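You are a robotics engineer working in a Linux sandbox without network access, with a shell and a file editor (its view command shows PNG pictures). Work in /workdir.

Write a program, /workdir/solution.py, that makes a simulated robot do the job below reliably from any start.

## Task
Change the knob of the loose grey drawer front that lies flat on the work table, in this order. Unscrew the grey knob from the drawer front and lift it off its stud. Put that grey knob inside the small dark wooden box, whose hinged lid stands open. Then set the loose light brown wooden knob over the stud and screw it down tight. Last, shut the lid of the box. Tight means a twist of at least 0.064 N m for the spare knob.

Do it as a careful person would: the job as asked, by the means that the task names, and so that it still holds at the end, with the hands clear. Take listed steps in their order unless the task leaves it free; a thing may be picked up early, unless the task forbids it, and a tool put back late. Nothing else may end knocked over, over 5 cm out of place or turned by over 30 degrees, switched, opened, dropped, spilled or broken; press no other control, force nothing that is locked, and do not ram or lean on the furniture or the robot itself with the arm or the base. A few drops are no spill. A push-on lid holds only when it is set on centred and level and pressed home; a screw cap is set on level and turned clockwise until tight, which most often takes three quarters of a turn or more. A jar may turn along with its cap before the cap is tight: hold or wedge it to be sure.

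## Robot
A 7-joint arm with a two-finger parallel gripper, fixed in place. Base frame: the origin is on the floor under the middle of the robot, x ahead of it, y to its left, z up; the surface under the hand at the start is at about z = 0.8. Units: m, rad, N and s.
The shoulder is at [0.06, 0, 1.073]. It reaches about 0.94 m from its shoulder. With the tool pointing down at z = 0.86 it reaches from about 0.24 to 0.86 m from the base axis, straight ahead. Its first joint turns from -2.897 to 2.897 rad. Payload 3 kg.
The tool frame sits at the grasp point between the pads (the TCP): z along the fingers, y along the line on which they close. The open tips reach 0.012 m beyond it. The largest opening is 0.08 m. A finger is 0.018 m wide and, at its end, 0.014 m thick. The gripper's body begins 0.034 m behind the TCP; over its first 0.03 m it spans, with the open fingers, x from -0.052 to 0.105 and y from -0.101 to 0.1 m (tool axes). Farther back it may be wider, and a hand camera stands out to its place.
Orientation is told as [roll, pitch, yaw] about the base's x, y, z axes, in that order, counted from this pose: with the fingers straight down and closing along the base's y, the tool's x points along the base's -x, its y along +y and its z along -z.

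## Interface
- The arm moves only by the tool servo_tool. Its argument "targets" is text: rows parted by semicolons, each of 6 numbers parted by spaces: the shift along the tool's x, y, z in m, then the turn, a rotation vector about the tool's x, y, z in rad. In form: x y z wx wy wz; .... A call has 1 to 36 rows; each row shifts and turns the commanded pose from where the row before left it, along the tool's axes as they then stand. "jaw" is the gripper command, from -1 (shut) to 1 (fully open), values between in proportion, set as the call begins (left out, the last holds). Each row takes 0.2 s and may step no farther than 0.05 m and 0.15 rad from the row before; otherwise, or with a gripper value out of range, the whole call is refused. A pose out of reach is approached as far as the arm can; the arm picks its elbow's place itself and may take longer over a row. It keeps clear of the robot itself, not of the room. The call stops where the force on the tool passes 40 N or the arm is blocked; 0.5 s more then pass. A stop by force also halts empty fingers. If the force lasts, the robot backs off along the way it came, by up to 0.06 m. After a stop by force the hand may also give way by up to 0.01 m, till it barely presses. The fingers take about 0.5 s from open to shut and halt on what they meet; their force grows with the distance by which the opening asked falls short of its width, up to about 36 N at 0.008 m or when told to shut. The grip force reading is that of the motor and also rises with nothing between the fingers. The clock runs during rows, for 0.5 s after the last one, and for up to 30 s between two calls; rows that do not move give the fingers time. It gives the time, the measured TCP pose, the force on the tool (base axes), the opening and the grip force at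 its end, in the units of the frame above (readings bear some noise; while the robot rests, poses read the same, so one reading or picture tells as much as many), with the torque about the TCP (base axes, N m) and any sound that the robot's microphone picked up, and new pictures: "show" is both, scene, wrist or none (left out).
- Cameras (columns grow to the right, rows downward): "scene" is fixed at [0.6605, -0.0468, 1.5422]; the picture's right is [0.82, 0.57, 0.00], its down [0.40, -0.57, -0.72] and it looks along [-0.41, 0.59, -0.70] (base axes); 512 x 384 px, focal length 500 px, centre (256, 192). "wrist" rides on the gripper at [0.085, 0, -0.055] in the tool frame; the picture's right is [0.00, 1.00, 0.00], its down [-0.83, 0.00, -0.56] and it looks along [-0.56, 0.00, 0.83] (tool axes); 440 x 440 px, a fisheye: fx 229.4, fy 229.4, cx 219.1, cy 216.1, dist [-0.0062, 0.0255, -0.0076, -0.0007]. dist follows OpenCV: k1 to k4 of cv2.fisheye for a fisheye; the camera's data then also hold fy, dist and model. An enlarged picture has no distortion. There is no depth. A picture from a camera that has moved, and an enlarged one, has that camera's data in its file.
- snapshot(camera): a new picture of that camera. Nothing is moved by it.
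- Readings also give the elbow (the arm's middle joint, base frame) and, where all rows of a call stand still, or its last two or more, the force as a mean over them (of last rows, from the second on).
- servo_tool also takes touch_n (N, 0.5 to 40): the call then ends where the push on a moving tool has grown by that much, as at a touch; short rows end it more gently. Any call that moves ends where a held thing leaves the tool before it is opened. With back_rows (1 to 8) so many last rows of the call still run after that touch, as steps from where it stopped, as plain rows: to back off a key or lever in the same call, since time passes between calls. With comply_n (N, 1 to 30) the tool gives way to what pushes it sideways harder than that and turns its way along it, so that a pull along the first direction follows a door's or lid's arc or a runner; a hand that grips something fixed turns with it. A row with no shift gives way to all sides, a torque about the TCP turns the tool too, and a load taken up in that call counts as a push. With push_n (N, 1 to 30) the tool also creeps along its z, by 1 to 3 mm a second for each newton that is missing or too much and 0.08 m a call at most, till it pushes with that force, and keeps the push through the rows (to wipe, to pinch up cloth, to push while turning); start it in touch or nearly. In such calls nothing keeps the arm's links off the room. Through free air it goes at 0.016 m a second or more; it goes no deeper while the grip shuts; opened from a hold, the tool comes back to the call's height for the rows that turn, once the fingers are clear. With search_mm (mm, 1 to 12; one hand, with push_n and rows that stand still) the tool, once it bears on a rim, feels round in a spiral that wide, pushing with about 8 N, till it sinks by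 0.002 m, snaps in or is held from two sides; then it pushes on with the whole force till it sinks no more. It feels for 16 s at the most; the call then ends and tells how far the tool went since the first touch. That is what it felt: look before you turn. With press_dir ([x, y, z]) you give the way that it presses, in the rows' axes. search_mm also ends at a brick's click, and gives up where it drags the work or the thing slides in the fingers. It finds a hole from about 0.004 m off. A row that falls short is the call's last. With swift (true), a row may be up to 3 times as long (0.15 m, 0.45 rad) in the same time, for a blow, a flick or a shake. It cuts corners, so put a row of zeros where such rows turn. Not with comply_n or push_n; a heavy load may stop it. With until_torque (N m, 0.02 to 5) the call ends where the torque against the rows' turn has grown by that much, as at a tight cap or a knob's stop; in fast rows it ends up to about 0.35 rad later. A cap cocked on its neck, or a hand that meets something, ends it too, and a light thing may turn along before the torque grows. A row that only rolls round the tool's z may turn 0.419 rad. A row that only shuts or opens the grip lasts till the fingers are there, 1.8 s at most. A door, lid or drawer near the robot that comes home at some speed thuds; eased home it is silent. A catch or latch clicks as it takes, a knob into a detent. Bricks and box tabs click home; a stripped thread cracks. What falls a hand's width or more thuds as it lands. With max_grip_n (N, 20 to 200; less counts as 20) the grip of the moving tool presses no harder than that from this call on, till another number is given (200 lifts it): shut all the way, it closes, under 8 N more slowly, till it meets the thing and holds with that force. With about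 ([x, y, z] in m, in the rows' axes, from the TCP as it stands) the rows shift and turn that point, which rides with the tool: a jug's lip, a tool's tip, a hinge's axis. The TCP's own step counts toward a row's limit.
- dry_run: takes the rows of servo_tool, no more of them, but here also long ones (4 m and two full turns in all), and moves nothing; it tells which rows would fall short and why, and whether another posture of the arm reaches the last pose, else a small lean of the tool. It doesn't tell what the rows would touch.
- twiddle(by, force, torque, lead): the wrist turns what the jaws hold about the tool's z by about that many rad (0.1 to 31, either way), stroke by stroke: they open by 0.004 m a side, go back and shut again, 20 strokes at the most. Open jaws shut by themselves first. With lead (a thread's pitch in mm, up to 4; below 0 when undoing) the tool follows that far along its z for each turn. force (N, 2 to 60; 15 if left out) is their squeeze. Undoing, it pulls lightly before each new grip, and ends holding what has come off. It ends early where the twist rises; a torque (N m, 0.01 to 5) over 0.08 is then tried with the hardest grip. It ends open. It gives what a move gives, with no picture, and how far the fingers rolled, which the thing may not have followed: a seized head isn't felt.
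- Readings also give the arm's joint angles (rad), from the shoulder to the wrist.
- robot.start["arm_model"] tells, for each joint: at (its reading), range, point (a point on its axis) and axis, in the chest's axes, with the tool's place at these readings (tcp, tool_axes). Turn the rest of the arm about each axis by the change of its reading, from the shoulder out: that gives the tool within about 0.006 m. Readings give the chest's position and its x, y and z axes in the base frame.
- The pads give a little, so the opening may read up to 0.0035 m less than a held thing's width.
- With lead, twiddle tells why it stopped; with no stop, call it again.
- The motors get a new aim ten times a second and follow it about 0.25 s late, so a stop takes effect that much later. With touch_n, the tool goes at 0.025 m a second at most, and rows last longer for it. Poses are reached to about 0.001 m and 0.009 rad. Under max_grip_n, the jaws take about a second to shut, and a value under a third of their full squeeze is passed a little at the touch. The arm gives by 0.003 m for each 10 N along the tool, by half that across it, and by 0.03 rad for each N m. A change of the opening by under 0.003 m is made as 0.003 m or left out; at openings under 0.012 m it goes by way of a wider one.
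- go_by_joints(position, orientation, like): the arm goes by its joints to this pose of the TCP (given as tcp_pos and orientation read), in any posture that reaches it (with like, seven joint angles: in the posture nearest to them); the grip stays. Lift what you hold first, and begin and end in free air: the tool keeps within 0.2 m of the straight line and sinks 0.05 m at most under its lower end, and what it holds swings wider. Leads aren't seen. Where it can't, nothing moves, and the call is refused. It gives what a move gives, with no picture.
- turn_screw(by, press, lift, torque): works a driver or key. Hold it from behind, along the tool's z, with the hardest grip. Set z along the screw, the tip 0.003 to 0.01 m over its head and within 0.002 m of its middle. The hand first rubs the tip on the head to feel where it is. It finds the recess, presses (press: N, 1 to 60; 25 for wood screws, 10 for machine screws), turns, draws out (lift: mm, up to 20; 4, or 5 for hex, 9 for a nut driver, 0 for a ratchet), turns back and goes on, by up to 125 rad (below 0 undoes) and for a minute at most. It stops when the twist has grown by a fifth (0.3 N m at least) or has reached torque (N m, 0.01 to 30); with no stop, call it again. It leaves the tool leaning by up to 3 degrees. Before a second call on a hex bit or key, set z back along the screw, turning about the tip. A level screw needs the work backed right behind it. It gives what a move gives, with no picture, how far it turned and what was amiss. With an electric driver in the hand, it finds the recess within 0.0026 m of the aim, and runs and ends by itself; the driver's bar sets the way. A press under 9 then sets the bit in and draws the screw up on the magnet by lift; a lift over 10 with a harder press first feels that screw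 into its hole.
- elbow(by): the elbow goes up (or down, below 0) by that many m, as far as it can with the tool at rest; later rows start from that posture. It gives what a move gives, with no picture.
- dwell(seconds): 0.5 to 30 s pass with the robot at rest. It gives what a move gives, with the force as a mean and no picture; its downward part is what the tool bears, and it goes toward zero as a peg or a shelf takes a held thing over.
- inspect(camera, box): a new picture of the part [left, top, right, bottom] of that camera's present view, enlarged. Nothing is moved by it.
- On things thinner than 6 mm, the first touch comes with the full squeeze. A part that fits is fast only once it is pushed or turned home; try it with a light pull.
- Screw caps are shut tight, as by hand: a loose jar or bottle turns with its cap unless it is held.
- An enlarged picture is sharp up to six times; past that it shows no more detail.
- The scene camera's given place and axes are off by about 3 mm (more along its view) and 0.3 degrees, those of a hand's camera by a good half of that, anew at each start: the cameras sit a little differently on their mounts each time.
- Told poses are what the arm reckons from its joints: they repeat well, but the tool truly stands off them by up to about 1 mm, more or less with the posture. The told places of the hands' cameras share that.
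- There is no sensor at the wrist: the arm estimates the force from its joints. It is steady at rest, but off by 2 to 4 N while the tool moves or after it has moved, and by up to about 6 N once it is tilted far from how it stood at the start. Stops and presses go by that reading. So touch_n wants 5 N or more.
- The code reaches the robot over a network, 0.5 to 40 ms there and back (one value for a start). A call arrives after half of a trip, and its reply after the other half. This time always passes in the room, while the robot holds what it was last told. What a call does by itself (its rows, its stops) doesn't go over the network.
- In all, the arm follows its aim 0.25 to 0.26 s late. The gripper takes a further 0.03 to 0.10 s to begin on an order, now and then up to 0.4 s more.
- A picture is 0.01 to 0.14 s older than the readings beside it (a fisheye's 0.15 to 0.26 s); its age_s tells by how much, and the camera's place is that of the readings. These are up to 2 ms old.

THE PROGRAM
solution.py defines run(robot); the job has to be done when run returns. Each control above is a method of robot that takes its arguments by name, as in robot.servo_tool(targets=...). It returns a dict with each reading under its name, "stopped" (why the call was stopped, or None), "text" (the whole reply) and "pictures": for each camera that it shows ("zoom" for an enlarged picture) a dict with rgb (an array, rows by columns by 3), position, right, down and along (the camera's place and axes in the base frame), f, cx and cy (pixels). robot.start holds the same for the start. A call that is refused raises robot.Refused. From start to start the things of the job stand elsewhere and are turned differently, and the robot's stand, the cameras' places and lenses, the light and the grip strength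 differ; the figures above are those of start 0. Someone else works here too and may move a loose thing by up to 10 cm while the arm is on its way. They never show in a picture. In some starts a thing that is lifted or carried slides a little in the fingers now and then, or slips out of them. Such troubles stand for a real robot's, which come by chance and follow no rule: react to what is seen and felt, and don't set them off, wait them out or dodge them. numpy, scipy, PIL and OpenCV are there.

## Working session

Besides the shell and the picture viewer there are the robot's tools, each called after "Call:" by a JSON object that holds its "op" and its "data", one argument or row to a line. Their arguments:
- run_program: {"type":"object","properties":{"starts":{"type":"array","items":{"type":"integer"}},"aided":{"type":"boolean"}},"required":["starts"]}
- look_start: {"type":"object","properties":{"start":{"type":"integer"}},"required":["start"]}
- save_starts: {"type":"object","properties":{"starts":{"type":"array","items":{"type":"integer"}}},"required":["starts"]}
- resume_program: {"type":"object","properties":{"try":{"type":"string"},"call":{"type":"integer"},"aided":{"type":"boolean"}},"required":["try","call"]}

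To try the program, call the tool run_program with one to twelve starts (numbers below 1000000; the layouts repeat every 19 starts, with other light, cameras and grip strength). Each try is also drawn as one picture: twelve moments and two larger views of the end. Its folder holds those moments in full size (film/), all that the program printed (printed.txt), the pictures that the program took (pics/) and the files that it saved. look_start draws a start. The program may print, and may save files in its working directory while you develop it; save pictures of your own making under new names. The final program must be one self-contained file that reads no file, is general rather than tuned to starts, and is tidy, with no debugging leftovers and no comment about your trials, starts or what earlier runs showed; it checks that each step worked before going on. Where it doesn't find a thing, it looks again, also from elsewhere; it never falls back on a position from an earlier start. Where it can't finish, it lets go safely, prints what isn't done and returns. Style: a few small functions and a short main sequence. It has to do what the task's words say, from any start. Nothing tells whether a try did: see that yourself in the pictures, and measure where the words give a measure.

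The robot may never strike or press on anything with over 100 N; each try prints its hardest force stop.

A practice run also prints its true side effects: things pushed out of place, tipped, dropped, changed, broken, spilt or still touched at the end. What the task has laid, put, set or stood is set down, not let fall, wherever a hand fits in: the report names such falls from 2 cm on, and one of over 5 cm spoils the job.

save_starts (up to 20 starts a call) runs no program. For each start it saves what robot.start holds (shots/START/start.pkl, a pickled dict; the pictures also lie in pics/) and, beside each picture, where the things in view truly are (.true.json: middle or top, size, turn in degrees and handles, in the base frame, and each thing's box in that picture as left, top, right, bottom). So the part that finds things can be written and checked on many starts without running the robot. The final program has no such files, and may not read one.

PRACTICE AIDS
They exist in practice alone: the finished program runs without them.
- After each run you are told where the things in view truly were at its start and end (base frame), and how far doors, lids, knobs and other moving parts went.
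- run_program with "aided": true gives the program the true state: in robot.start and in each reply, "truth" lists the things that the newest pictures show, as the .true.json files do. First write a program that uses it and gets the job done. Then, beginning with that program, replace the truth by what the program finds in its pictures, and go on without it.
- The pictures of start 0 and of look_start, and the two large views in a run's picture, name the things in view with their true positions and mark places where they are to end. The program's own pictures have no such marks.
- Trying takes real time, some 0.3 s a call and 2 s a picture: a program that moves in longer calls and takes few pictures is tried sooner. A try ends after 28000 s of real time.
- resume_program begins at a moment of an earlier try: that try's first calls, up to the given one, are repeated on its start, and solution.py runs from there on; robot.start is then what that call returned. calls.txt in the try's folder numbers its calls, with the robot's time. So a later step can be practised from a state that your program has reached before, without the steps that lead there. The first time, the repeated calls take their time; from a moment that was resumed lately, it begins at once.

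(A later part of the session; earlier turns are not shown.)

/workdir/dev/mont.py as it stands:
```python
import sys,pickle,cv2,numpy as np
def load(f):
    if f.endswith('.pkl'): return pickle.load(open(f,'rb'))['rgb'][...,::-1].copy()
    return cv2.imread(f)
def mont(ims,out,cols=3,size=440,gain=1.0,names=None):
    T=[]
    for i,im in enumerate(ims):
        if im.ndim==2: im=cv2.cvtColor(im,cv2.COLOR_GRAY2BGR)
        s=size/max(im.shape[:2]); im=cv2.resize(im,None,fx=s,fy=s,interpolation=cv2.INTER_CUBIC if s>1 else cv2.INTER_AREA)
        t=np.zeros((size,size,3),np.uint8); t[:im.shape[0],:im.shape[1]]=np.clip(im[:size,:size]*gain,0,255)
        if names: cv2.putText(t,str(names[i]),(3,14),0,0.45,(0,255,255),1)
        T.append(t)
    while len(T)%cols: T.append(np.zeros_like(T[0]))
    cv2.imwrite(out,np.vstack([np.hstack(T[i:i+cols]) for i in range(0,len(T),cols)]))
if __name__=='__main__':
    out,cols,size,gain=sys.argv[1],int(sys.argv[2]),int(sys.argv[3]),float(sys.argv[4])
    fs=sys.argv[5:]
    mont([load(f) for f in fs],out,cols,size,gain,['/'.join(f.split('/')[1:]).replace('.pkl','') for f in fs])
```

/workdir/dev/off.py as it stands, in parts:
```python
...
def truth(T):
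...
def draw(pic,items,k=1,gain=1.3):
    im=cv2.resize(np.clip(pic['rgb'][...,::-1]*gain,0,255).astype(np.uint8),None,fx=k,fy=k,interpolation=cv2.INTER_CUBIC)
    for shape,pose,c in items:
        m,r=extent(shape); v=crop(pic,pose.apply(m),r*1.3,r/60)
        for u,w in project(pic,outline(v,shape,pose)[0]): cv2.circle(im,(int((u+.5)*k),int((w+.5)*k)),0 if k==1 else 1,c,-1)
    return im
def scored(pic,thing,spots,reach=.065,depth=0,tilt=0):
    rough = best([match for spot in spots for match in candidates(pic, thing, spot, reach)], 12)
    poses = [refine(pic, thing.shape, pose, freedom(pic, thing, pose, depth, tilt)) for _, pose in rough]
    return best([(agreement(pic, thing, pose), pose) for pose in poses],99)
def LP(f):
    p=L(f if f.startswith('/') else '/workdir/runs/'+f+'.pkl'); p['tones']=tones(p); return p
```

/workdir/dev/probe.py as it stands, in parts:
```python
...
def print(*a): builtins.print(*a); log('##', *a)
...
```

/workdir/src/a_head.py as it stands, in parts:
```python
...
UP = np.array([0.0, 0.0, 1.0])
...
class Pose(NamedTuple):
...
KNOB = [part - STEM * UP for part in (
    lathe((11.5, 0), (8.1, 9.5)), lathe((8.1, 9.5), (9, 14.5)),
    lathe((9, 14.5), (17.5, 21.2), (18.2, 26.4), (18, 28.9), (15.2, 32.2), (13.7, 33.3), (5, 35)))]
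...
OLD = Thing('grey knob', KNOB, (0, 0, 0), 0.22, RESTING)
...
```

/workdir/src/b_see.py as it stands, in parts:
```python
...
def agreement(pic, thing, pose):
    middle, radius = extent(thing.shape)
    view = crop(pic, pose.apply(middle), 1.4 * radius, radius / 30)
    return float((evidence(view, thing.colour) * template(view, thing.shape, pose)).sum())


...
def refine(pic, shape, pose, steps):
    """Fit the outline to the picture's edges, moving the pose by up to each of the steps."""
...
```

```bash
cd /workdir; awk '/===== tighten/{f=1} f' runs/015_start0/log.txt | grep -v "jaw': 0.39\| n2  " | awk '{print}' | cut -c1-175 | sed -n '8,20p;62,86p'; echo; awk '/===== unscrew/{f=1} /===== stow/{f=0} f' runs/015_start0/log.txt | grep " n5 " | sed 's/.*n5  \[[^,]*,[^,]*, \([^]]*\)\].* F \[[^,]*,[^,]*, \([^]]*\)\].*/\1:\2/' | tr '\n' ' '; echo;  awk '/===== unscrew/{f=1} /===== stow/{f=0} f' runs/015_start6/log.txt | grep " n5 " | sed 's/.*n5  \[[^,]*,[^,]*, \([^]]*\)\].* F \[[^,]*,[^,]*, \([^]]*\)\].*/\1:\2/' | tr '\n' ' '; python3 dev/mont.py pics/m.png 4 400 1.4 runs/015_start0/p1{0,1,2,3}.pkl runs/015_start6/p{15,22,25,26}.pkl
```

```text
   locate wooden knob OK 0.99/0.00 at [249.09 578.61 863.55] yaw 0.0 tilt 0.0 err [ 0.09 -0.39 -1.95] true yaw 16.0 tilt 0 0.0s
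269 t457 n13 {'touch_n': 7} [0.2496, 0.5782, 0.8636] [0.003, -0.002, -2.079] F [0.8, 0.4, 0.9]  T 0.11 w 0.0565 q7 -2.85  
270 t459 n1 {'jaw': -1, 'max_grip_n': 20} [0.2495, 0.5782, 0.8637] [0.005, -0.001, -2.08] F [0.85, 0.04, 0.7] M T 0.11 w 0.0348 q7 -2.85  
272 t462 n11 {'until_torque': 0.2} [0.2502, 0.5778, 0.8631] [0.0, -0.002, -0.004] F [2.8, 1.0, 4.6]  T -0.15 w 0.0347 q7 0.981  
275 t467 n11  [0.2494, 0.5777, 0.8632] [0.002, -0.003, -2.063] F [-0.2, 0.4, 1.4]  T 0.06 w 0.0557 q7 -2.873  
276 t469 n1 {'jaw': -1, 'max_grip_n': 20} [0.2495, 0.5778, 0.8632] [0.001, -0.005, -2.072] F [0.51, -0.44, 0.54] M T -0.04 w 0.0347 q7 -2.866  
278 t473 n11 {'until_torque': 0.2} [0.25, 0.578, 0.8628] [0.0, 0.003, 0.007] F [0.8, -1.4, 4.4]  T -0.1 w 0.0345 q7 0.963  
281 t477 n11  [0.2493, 0.5781, 0.863] [0.0, 0.002, -2.07] F [2.5, 0.4, -0.8]  T -0.09 w 0.0555 q7 -2.868  
282 t479 n1 {'jaw': -1, 'max_grip_n': 20} [0.2495, 0.5777, 0.8627] [0.002, 0.002, -2.077] F [1.51, 0.15, -0.06] M T -0.01 w 0.0351 q7 -2.861  
284 t482 n11 {'until_torque': 0.2} [0.2502, 0.5781, 0.8623] [-0.002, 0.0, 0.003] F [1.3, -2.3, 4.0]  T 0.0 w 0.0351 q7 0.963  
287 t487 n11  [0.2497, 0.5786, 0.8631] [0.002, -0.004, -2.071] F [0.9, -0.1, 0.0]  T -0.06 w 0.0561 q7 -2.868  
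288 t489 n1 {'jaw': -1, 'max_grip_n': 20} [0.2497, 0.5788, 0.8622] [0.0, -0.005, -2.075] F [0.56, -0.35, -0.72] M T 0.0 w 0.0347 q7 -2.866  
290 t493 n11 {'until_torque': 0.2} [0.2496, 0.5781, 0.8618] [-0.002, 0.0, 0.005] F [-0.6, -1.0, 2.4]  T -0.02 w 0.0345 q7 0.96  
392 t643 n5  [0.2498, 0.5779, 0.8622] [0.0, 0.003, -2.07] F [0.2, 0.0, -1.7]  T -0.03 w 0.0555 q7 -2.885  
393 t645 n1 {'jaw': -1, 'max_grip_n': 20} [0.2499, 0.5779, 0.8623] [-0.002, -0.002, -2.08] F [0.62, -1.2, -0.6] M T -0.02 w 0.0345 q7 -2.88  
395 t650 n11 {'until_torque': 0.2} [0.2501, 0.578, 0.8618] [0.002, -0.002, 0.002] F [-1.2, -0.3, 3.1]  T -0.09 w 0.0345 q7 0.942  
398 t654 n11  [0.2503, 0.5781, 0.8616] [-0.002, 0.003, -2.068] F [-1.2, -0.5, 1.2]  T -0.16 w 0.0555 q7 -2.899  
399 t656 n1 {'jaw': -1, 'max_grip_n': 20} [0.2503, 0.578, 0.8615] [-0.002, 0.002, -2.079] F [0.02, 0.45, 0.98] M T -0.04 w 0.0348 q7 -2.889  
401 t661 n11 {'until_torque': 0.2} [0.25, 0.5778, 0.8611] [0.003, 0.003, 0.0] F [2.1, -0.7, 2.5]  T 0.03 w 0.0348 q7 0.937  
404 t666 n11  [0.2501, 0.5782, 0.8614] [0.002, 0.0, -2.068] F [0.3, 0.9, 1.1]  T -0.01 w 0.0558 q7 -2.885  
405 t667 n1 {'jaw': -1, 'max_grip_n': 20} [0.2503, 0.5779, 0.8613] [-0.004, 0.004, -2.075] F [0.77, -1.16, 1.8] M T -0.05 w 0.0348 q7 -2.885  
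407 t672 n11 {'until_torque': 0.2} [0.2507, 0.578, 0.8608] [0.002, 0.0, 0.011] F [2.1, 0.0, 4.0]  T -0.03 w 0.0348 q7 0.927  
410 t676 n11  [0.2502, 0.5775, 0.8606] [-0.004, 0.002, -2.072] F [0.4, -1.0, -0.3]  T 0.02 w 0.0558 q7 -2.896  
411 t678 n1 {'jaw': -1, 'max_grip_n': 20} [0.2503, 0.578, 0.8608] [-0.003, 0.003, -2.08] F [-0.35, -0.5, -0.46] M T 0.05 w 0.0345 q7 -2.89  
413 t682 n11 {'until_torque': 0.2} [0.2505, 0.578, 0.8603] [0.002, 0.002, -0.002] F [1.5, -1.7, 4.3]  T 0.1 w 0.0345 q7 0.929  
416 t686 n11  [0.2497, 0.5779, 0.8604] [0.002, 0.002, -2.068] F [0.4, 0.5, 1.3]  T -0.05 w 0.0555 q7 -2.889  
417 t688 n1 {'jaw': -1, 'max_grip_n': 20} [0.2501, 0.5777, 0.8604] [0.002, 0.002, -2.072] F [0.67, -0.03, 0.83] M T -0.14 w 0.0349 q7 -2.889  
419 t690 n11 {'until_torque': 0.2} [0.2499, 0.5781, 0.8603] [0.0, -0.002, -2.939] F [0.8, -1.0, -1.1]  T 0.06 w 0.0349 q7 -2.101  stopped in row 3: the torque grew by the amou
427 t698 n3  [0.2498, 0.5785, 0.8622] [-0.007, -0.002, -2.07] F [1.2, 0.1, -0.7]  T 0.06 w 0.0558 q7 -2.896  
428 t699 n1 {'jaw': -1, 'max_grip_n': 20} [0.2501, 0.5781, 0.8621] [-0.007, -0.004, -2.082] F [0.56, 0.99, 0.25] M T 0.06 w 0.0345 q7 -2.887  
430 t703 n11 {'until_torque': 0.2} [0.2505, 0.5781, 0.8615] [0.005, 0.002, 0.0] F [-1.9, 0.1, 2.9]  T 0.0 w 0.0345 q7 0.929  
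433 t708 n11  [0.2509, 0.5774, 0.8613] [-0.007, -0.002, -2.072] F [1.6, -0.7, 1.3]  T 0.02 w 0.0555 q7 -2.906  
434 t709 n1 {'jaw': -1, 'max_grip_n': 20} [0.2503, 0.5776, 0.8614] [-0.005, -0.001, -2.077] F [1.26, 0.29, 1.15] M T 0.08 w 0.0347 q7 -2.899  
436 t713 n11 {'until_torque': 0.2} [0.2506, 0.5775, 0.8609] [0.0, 0.002, 0.007] F [0.1, -2.9, 3.2]  T 0.1 w 0.0347 q7 0.925  
439 t718 n11  [0.25, 0.578, 0.8612] [0.002, 0.002, -2.072] F [-0.3, 1.3, -0.9]  T 0.05 w 0.0557 q7 -2.899  
440 t719 n1 {'jaw': -1, 'max_grip_n': 20} [0.2501, 0.5781, 0.8614] [-0.002, -0.003, -2.079] F [-0.1, 0.3, 0.8] M T 0.04 w 0.035 q7 -2.897  
442 t721 n11 {'until_torque': 0.2} [0.2509, 0.5777, 0.8604] [0.0, -0.004, -2.109] F [0.2, -1.0, 0.9]  T 0.08 w 0.0347 q7 -2.857  stopped in row 2: the torque grew by the amoun
450 t730 n1  [0.2509, 0.5784, 0.8632] [0.0, -0.003, -2.081] F [-0.8, -1.2, -0.5]  T -0.04 w 0.0565 q7 -2.889  

0.8568:-4.68 0.8573:-5.64 0.8574:-6.16 0.858:-6.03 0.8584:-3.9 0.8583:-6.14 0.8589:-4.53 0.8594:-5.47 0.8604:-6.03 0.8601:-6.94 0.8609:-5.87 0.8611:-5.02 0.8622:-5.04 0.8619:-5.13 0.8627:-5.29 0.8631:-5.49 0.8629:-5.57 0.8631:-5.85 0.864:-4.79 0.8643:-6.06 0.8646:-5.28 0.8647:-4.53 0.8675:-1.21 0.8671:1.28 
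0.8578:-6.28 0.8582:-5.38 0.8584:-4.89 0.8591:-5.59 0.859:-5.07 0.8598:-7.3 0.8597:-6.2 0.8606:-4.59 0.8611:-5.82 0.8615:-6.5 0.8613:-5.5 0.8626:-5.08 0.8627:-5.41 0.8632:-5.85 0.8632:-5.6 0.8634:-5.78 0.8636:-5.68 0.8642:-6.17 0.8648:-6.28 0.865:-5.42 0.8655:-5.94 0.8659:-4.45 0.868:-0.88 0.8686:-0.58 
```

View /workdir/pics/m.png

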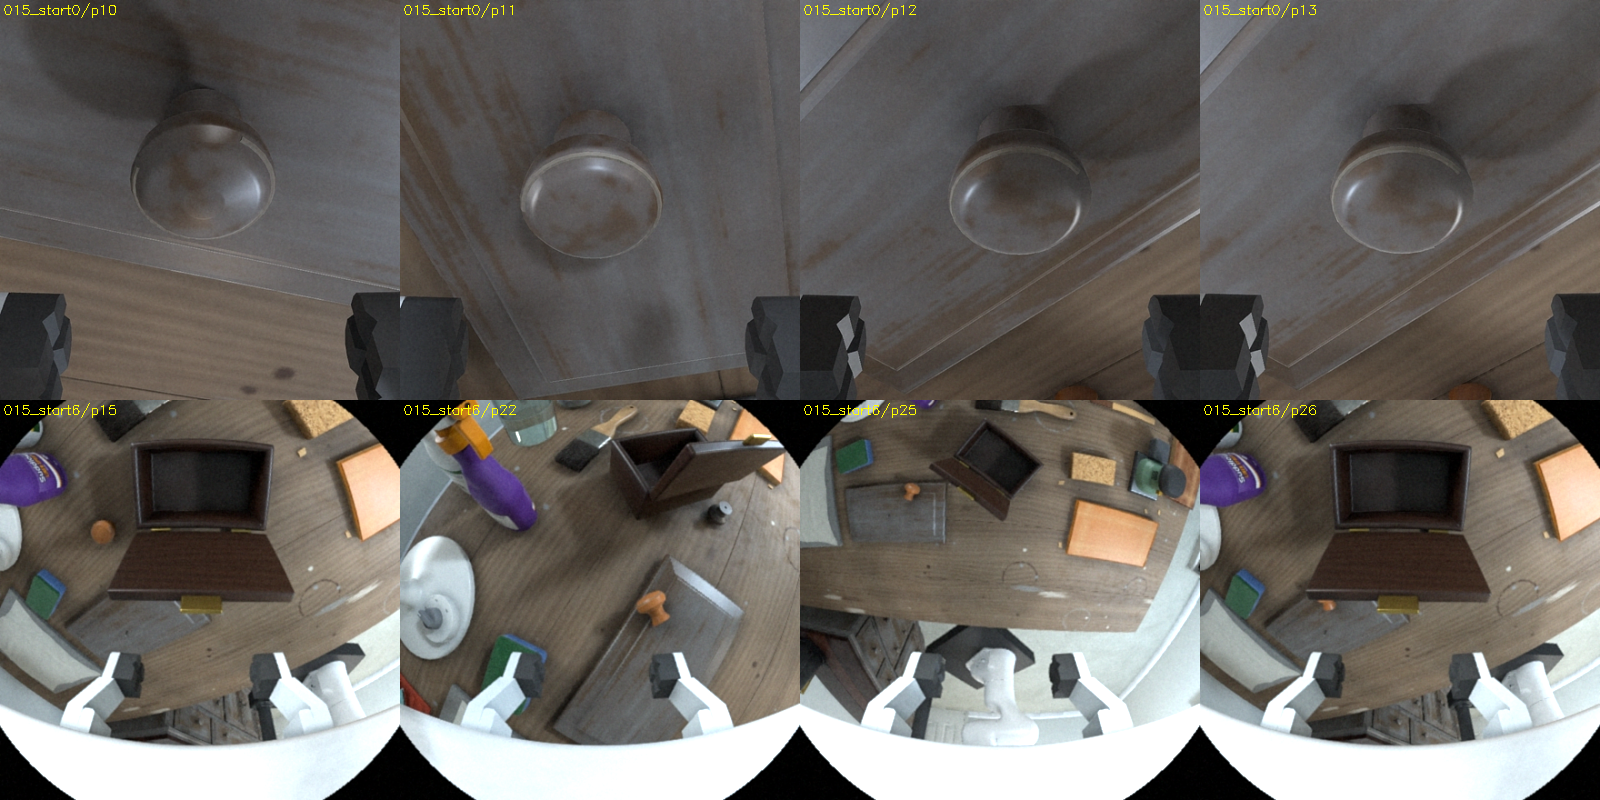

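```bash
cd /workdir/dev; sed -i 's|^def LP(f):|def LP(f,fix=True):|; s|p\[.tones.\]=tones(p); return p|p["tones"]=tones(p)\n    if "ori" in p:\n        p["axes"]=Rotation.from_euler("xyz",p["ori"]).as_matrix()@turned(0,np.pi)\n        if fix and norm(p["position"]-p["tcp"])<.12: p["position"]=p["position"]-p["axes"]@p["bias"]\n    return p|' off.py; cat > o16.py <<'E'
from off import *
ims=[]
for f in ['015_start0/p10','015_start0/p11','015_start0/p12','015_start6/p10','015_start6/p11','015_start6/p12']:
    p=LP(f); t=truth(p['truth'])['old']; g=Pose(np.r_[p['known']['drawer front'][0][:2],.857])
    m=scored(p,OLD._replace(stances=[Pose(0*UP)]),[g.place],.016,.013); q=m[0][1]
    q2=refine(p,KNOB,t,np.eye(6)[:3]*.003)
    print(f,round(m[0][0],2),(q.place-t.place)*1000@p['axes'],round(agreement(p,OLD,q2),2),(q2.place-t.place)*1000@p['axes'])
    ims.append(draw(p,[(KNOB,q,(0,255,0)),(KNOB,q2,(0,0,255))],2,1.6)[150:700,180:730])
mont(ims,'../pics/m.png',3,500)
E
python3 o16.py
```

```text
015_start0/p10 0.28 [-4.23  2.01 -1.18] 0.25 [-3.16  2.71 -1.73]
015_start0/p11 0.23 [-7.31  1.78 -0.17] 0.3 [-2.47  2.74 -1.33]
015_start0/p12 0.32 [-2.39  1.04 -1.22] 0.32 [-2.62  1.04 -1.05]
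015_start6/p10 0.29 [-1.87 -0.8  -1.43] 0.29 [-1.63 -0.81 -1.63]
015_start6/p11 0.33 [ 1.29 -0.56 -2.94] 0.33 [ 1.17 -0.61 -2.76]
015_start6/p12 0.31 [ 0.34 -2.26 -2.61] 0.3 [ 0.31 -2.28 -2.62]
```

View /workdir/pics/m.png

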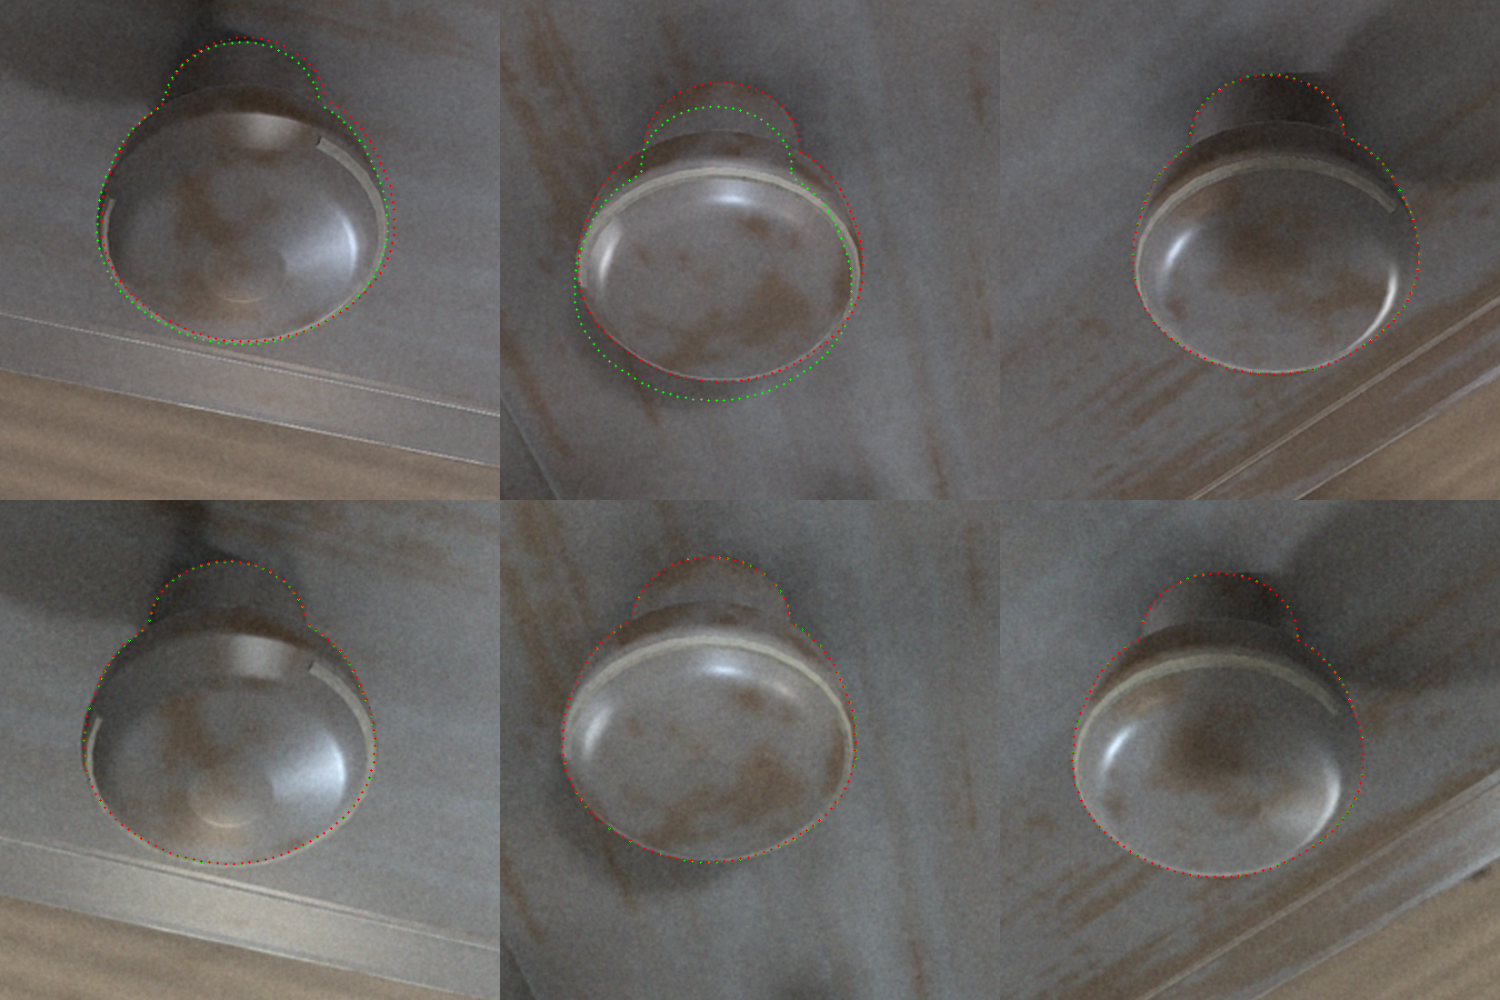

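```bash
cd /workdir; wc -l src/*.py dev/probe.py; cat dev/build.sh; cat src/a_head.py src/b_see.py
```

```text
  122 src/a_head.py
  218 src/b_see.py
   76 src/c_plan.py
  172 src/d_hand.py
  281 src/e_steps.py
   56 dev/probe.py
  925 total
#!/bin/bash
cd /workdir; cat src/[a-z]_*.py > solution.py
for f in "$@"; do cat dev/$f.py >> solution.py; done
python3 -c "import ast;ast.parse(open('solution.py').read())"; wc -l solution.py
"""Swap the knob of a loose drawer front, stow the old knob in a box and shut the box."""
from itertools import chain
from typing import NamedTuple

import cv2
import numpy as np
from numpy.linalg import norm
from scipy import ndimage
from scipy.spatial.transform import Rotation

UP = np.array([0.0, 0.0, 1.0])
STILL = np.zeros(6)
SHOULDER = np.array([0.06, 0.0, 1.073])
TABLE = 0.8
PANEL = TABLE + 0.027       # top of the drawer front
STUD_TIP = TABLE + 0.039
RIM = 0.075                 # height of the box without its lid
LID_OPEN = np.radians(100)
STEM = 0.026                # from a knob's foot to the middle of its head
LEAD = 0.0007 / (2 * np.pi)  # of the thread, per radian


class Mishap(Exception):
    """Something went wrong that another attempt may put right."""


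# Geometry

class Pose(NamedTuple):
    place: np.ndarray
    axes: np.ndarray = np.eye(3)

    def apply(self, points):
        return self.place + np.asarray(points) @ self.axes.T

    def local(self, points):
        return (points - self.place) @ self.axes

    def then(self, other):
        return Pose(self.apply(other.place), self.axes @ other.axes)

    def inverse(self):
        return Pose(-self.place @ self.axes, self.axes.T)

    def nudged(self, step):
        """Shifted by step[:3] and turned by step[3:], both in base axes."""
        return Pose(self.place + step[:3], rotation(step[3:]) @ self.axes)


def rotation(vector):
    return Rotation.from_rotvec(vector).as_matrix()


def unit(vector):
    return vector / norm(vector)


def heading(angle):
    return np.array([np.cos(angle), np.sin(angle), 0.0])


def direction(vector):
    return np.arctan2(vector[1], vector[0])


def wrap(angle, about=0.0):
    return (angle - about + np.pi) % (2 * np.pi) - np.pi + about


def turned(yaw, tip=0.0):
    """Axes whose z is tipped from the vertical towards the heading yaw."""
    return rotation(yaw * UP) @ rotation([0, tip, 0])


def lattice(*ticks):
    return np.stack(np.meshgrid(*ticks, indexing='ij'), -1).reshape(-1, len(ticks))


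def lathe(*profile):
    """Points on a turned part, from (radius, height) pairs in mm."""
    return np.array([r * heading(a) + h * UP for r, h in profile
                     for a in np.arange(36) * np.pi / 18]) / 1000


# The things. A shape is a list of convex parts. A knob's origin is the middle of its head,
# and the box's x points from its hinge to its front.

class Thing(NamedTuple):
    name: str
    shape: list
    colour: tuple   # weights of lightness, warmth and tint that set it off from its ground
    least: float    # the agreement from which it counts as seen
    stances: list   # the ways it may rest


def on_lid(points, angle):
    """Box coordinates of points given from the hinge of a lid that is open by angle."""
    return Pose(np.array([-0.051, 0, RIM]), turned(0, -angle)).apply(points)


def box_shape(angle):
    return [lattice((-0.049, 0.049), (-0.074, 0.074), (0, RIM - 0.003)),
            on_lid(lattice((0, 0.1), (-0.074, 0.074), (0.001, 0.012)), angle),
            on_lid(lattice((0.1, 0.115), (-0.015, 0.015), (0.005, 0.008)), angle)]


def all_round(step, stop=360, height=0.0, tip=0.0):
    return [Pose(height * UP, turned(yaw, tip)) for yaw in np.radians(np.arange(0, stop, step))]


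KNOB = [part - STEM * UP for part in (
    lathe((11.5, 0), (8.1, 9.5)), lathe((8.1, 9.5), (9, 14.5)),
    lathe((9, 14.5), (17.5, 21.2), (18.2, 26.4), (18, 28.9), (15.2, 32.2), (13.7, 33.3), (5, 35)))]
RESTING = [Pose(STEM * UP), *all_round(20, height=0.018, tip=1.19)]
FRONT = Thing('drawer front', [lattice((-0.142, 0.142), (-0.075, 0.075), (0, 0.018))],
              (0, -5, 0), 0.63, all_round(6, 180))
BOX = Thing('box', box_shape(LID_OPEN), (-1.4, 0, 0), 0.58, all_round(10))
OLD = Thing('grey knob', KNOB, (0, 0, 0), 0.22, RESTING)
SPARE = Thing('wooden knob', KNOB, (0, 2.9, 0), 0.66, RESTING)
STUD = Thing('stud', [lathe((2, 0))], (4, 0, 0), 0.5, [Pose(np.zeros(3))])


# Seeing

def camera_axes(pic):
    return np.array([pic['right'], pic['down'], pic['along']])


def project(pic, points):
    seen = (points - pic['position']) @ camera_axes(pic).T
    if pic.get('model') == 'fisheye':
        aside = norm(seen[..., :2], axis=-1) + 1e-12
        angle = np.arctan2(aside, seen[..., 2])
        scale = angle * np.polyval([*pic['dist'][::-1], 1], angle ** 2) / aside
    else:
        scale = 1 / np.maximum(seen[..., 2], 1e-6)
    focal = pic['f'], pic.get('fy', pic['f'])
    return seen[..., :2] * scale[..., None] * focal + (pic['cx'], pic['cy'])


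def rays(view, pixels):
    flat = (pixels - (view['cx'], view['cy'])) / view['f']
    return flat @ camera_axes(view)[:2] + view['along']


def sample(image, pixels):
    """The image at rows of pixels, NaN outside it."""
    return cv2.remap(image, pixels.astype(np.float32), None, cv2.INTER_LINEAR,
                     borderMode=cv2.BORDER_CONSTANT, borderValue=(np.nan,) * 4)


def blur(image, sigma):
    return cv2.GaussianBlur(image, (0, 0), sigma)


def tones(pic):
    """Lightness, warmth and tint on a log scale; NaN at a fisheye's rim and on the fingers."""
    mix = np.float32([[1 / 3, 1 / 3, 1 / 3], [1, 0, -1], [0.5, -1, 0.5]])
    image = np.log(pic['rgb'].astype(np.float32) + 8) @ mix.T
    if pic.get('model') == 'fisheye':
        down, right = (np.indices(image.shape[:2]).T - (pic['cy'], pic['cx'])).T / pic['f']
        image[(np.hypot(down, right) > 1.04) | (down > 0.24)] = np.nan
    return image


def crop(pic, centre, radius, grain):
    """An undistorted view of all within radius of centre, with pixels no finer than grain."""
    along, distance = unit(centre - pic['position']), norm(centre - pic['position'])
    right = unit(np.cross(pic['down'], along))
    focal = min(distance / grain, 2 * pic['f'])
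    half = int(focal * radius / distance)
    view = dict(position=pic['position'], right=right, down=np.cross(along, right), along=along,
                f=focal, cx=half, cy=half)
    pixels = project(pic, pic['position'] + rays(view, np.indices((2 * half + 1,) * 2).T))
    return dict(view, tones=sample(blur(pic['tones'], max(0.5, 0.5 * pic['f'] / focal)), pixels))


def extent(shape):
    """The middle of a shape and the radius that holds it."""
    points = np.vstack(shape)
    middle = (points.min(0) + points.max(0)) / 2
    return middle, norm(points - middle, axis=1).max()


def edge_field(image):
    """Edge directions as doubled angles, scaled by the squared slope."""
    dy, dx = np.nan_to_num(np.gradient(np.atleast_3d(blur(image, 0.7)), axis=(0, 1)))
    return np.dstack([(dx * dx - dy * dy).sum(2), (2 * dx * dy).sum(2)])


def evidence(view, colour):
    """Per pixel, how well it has the colour and which way an edge runs through it."""
    field = edge_field(view['tones'])
    field /= norm(field, axis=2, keepdims=True) + 0.02 ** 2
    likeness = np.ma.masked_invalid(view['tones'] @ colour)
    likeness = (likeness - np.ma.median(likeness)).filled(0).clip(-0.4, 1)
    return np.dstack([likeness, field]).astype(np.float32)


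def template(view, shape, pose):
    """Weights that score evidence as 1 where the shape stands at this pose and as 0 for none."""
    mask = np.zeros(view['tones'].shape[:2], np.uint8)
    for part in shape:
        corners = np.int32(16 * project(view, pose.apply(part)).clip(-1e4, 1e4))
        cv2.fillConvexPoly(mask, cv2.convexHull(corners), 1, shift=4)
    mask = np.float32(mask)
    band, field = cv2.dilate(mask, np.ones((9, 9))) - mask, edge_field(mask)
    return np.dstack([mask / (mask.sum() + 1) - band / (band.sum() + 1),
                      field / (norm(field, axis=2).sum() + 1e-3)]) / 2


def agreement(pic, thing, pose):
    middle, radius = extent(thing.shape)
    view = crop(pic, pose.apply(middle), 1.4 * radius, radius / 30)
    return float((evidence(view, thing.colour) * template(view, thing.shape, pose)).sum())


def candidates(pic, thing, spot, reach):
    """The best matches of the thing's stances within reach of a spot, as (score, pose)."""
    middle, radius = extent(thing.shape)
    centre = spot + thing.stances[0].apply(middle * UP)
    if np.isnan(sample(pic['tones'], project(pic, centre[None, None]))).any():
        return []
    view = crop(pic, centre, 1.4 * radius + reach, radius / 30)
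    seen, matches = evidence(view, thing.colour), []
    margin = int(view['cx'] * reach / (1.4 * radius + reach))
    for stance in thing.stances:
        pose = Pose(stance.place + spot, stance.axes)
        weights = template(view, thing.shape, pose)[margin:-margin, margin:-margin]
        _, score, _, corner = cv2.minMaxLoc(cv2.matchTemplate(seen, weights, cv2.TM_CCORR))
        start = pose.apply(middle)
        ray = rays(view, project(view, start) + corner - margin)
        end = view['position'] + ray * (start - view['position'])[2] / ray[2]
        matches.append((score, Pose(pose.place + end - start, pose.axes)))
    return best(matches, 3)


def best(matches, count):
    return sorted(matches, key=lambda match: -match[0])[:count]


def outline(view, shape, pose):
    """Points on the shape that form its outline in a view, and the outline's normals."""
    hulls, points, normals = [], [], []
    for part in map(pose.apply, shape):
        pixels = project(view, part)
        ring = cv2.convexHull(pixels.astype(np.float32), returnPoints=False)[:, 0]
        ring = np.r_[ring, ring[0]]
        sides = np.diff(pixels[ring], axis=0)
        run = np.r_[0, norm(sides, axis=1).cumsum()]
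        outward = sides[:, ::-1] * (1, -1) / np.diff(run)[:, None]
        hulls.append((outward, (outward * pixels[ring[1:]]).sum(1)))
        stops = np.arange(1, run[-1], 3)
        points.append(np.stack([np.interp(stops, run, axis) for axis in part[ring].T], 1))
        normals.append(outward[np.searchsorted(run, stops) - 1])
    points, normals = np.vstack(points), np.vstack(normals)
    covering = sum((project(view, points) @ n.T - offsets).max(1) < 0.5 for n, offsets in hulls)
    return points[covering == 1], normals[covering == 1]


def edge_votes(view, shape, pose, steps):
    """A function that rates mixes of the steps by how well they lay the outline on edges."""
    points, normals = outline(view, shape, pose)
    pixels = project(view, points)
    moved = [project(view, pose.nudged(step / 100).apply(pose.local(points))) for step in steps]
    gain = 100 * ((np.array(moved) - pixels) * normals).sum(2)
    reach = int(np.abs(gain).sum(0).max()) + 4
    across = np.arange(-reach, reach + 0.1, 0.5)
    lines = sample(view['tones'], pixels[:, None] + across[:, None] * normals[:, None])
    slopes = np.nan_to_num(lines[:, 4:] - lines[:, :-4]) * np.float32([1, 2, 2])
    strength = norm(cv2.blur(slopes, (1, 3)), axis=2)
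    strength /= cv2.dilate(strength, np.ones((1, 17))) + 0.08

    def rate(mixes):
        index = np.rint(2 * (mixes @ gain + reach) - 2).astype(int)
        return strength[np.arange(len(points)), index].mean(1)
    return rate


def refine(pic, shape, pose, steps):
    """Fit the outline to the picture's edges, moving the pose by up to each of the steps."""
    (middle, radius), rng = extent(shape), np.random.default_rng(0)
    view = crop(pic, pose.apply(middle), 1.2 * radius + np.abs(steps[:, :3]).max(), radius / 90)
    for scale in (1, 0.4, 0.15):
        rate = edge_votes(view, shape, pose, steps * scale)
        mixes = rng.uniform(-1, 1, (3000, len(steps)))
        for _ in range(6):
            mixes = mixes[np.argsort(-rate(mixes))[:30]]
            brood = mixes + mixes.std(0) * rng.normal(0, 0.5, (20, *mixes.shape))
            mixes = np.vstack([mixes, *brood.clip(-1, 1)])
        pose = pose.nudged(scale * mixes[0] @ steps)
    return pose


def freedom(pic, thing, pose, depth, tilt):
    """Steps by which a rough match may be off: level ones, and if asked in depth and tilt."""
    shift = 0.07 * extent(thing.shape)[1] + 0.0007
    steps = [*np.diag([shift, shift, 0, 0, 0, 0.12 * (len(thing.stances) > 1)]),
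             np.r_[depth * unit(pose.place - pic['position']), 0, 0, 0],
             *np.c_[np.zeros((2, 3)), tilt * pose.axes.T[:2]]]
    return np.array([step for step in steps if step.any()])


def locate(pic, thing, spots, reach=0.065, depth=0.0, tilt=0.0):
    """The pose at which a picture shows the thing near one of the spots, or None."""
    rough = best([match for spot in spots for match in candidates(pic, thing, spot, reach)], 12)
    poses = [refine(pic, thing.shape, pose, freedom(pic, thing, pose, depth, tilt))
             for _, pose in rough]
    matches = [(agreement(pic, thing, pose), pose) for pose in poses]
    return best([(thing.least, None), *matches], 1)[0][1]


def ground(centre, radius, step=0.1):
    """Spots on the table around a place, within the arm's range."""
    ticks = np.arange(-(radius // step), radius // step + 1) * step
    spots = lattice(centre[0] + ticks, centre[1] + ticks, [TABLE])
    return spots[np.abs(norm((spots - SHOULDER)[:, :2], axis=1) - 0.62) < 0.33]


def bare(pic, centre):
    """1 where a picture shows dull ground like the table's, 0 on what is bright or colourful."""
    table = sample(pic['tones'], project(pic, ground(centre, 0.3, 0.01)[None]))[0]
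    light, warmth, tint = (blur(pic['tones'], 0.7) - np.nanmedian(table, 0)).transpose(2, 0, 1)
    mask = np.float32((light < 0.6) & (np.abs(warmth + 0.07) < 0.38) & (np.abs(tint) < 0.17))
    mask = cv2.erode(cv2.dilate(mask, np.ones((3, 3))), np.ones((5, 5)))
    return np.where(np.isnan(light), light, mask)


def clutter(pics, centre):
    """Points above the table through which none of the pictures shows bare ground."""
    ticks = np.arange(-0.45, 0.45, 0.01)
    points = lattice(centre[0] + ticks, centre[1] + ticks, TABLE + np.arange(0.04, 0.3, 0.015))
    points = points.reshape(len(ticks), -1, 3)
    views = [sample(bare(pic, centre), project(pic, points)) for pic in pics]
    taken = (np.nansum(views, 0) < 0.9) & (np.isfinite(views).sum(0) > 1)
    taken &= norm((points - SHOULDER)[..., :2], axis=2) > 0.5
    lumps = ndimage.label(taken.reshape(len(ticks), len(ticks), -1))[0].reshape(taken.shape)
    return points[taken & (np.bincount(lumps.ravel())[lumps] > 60)]
```

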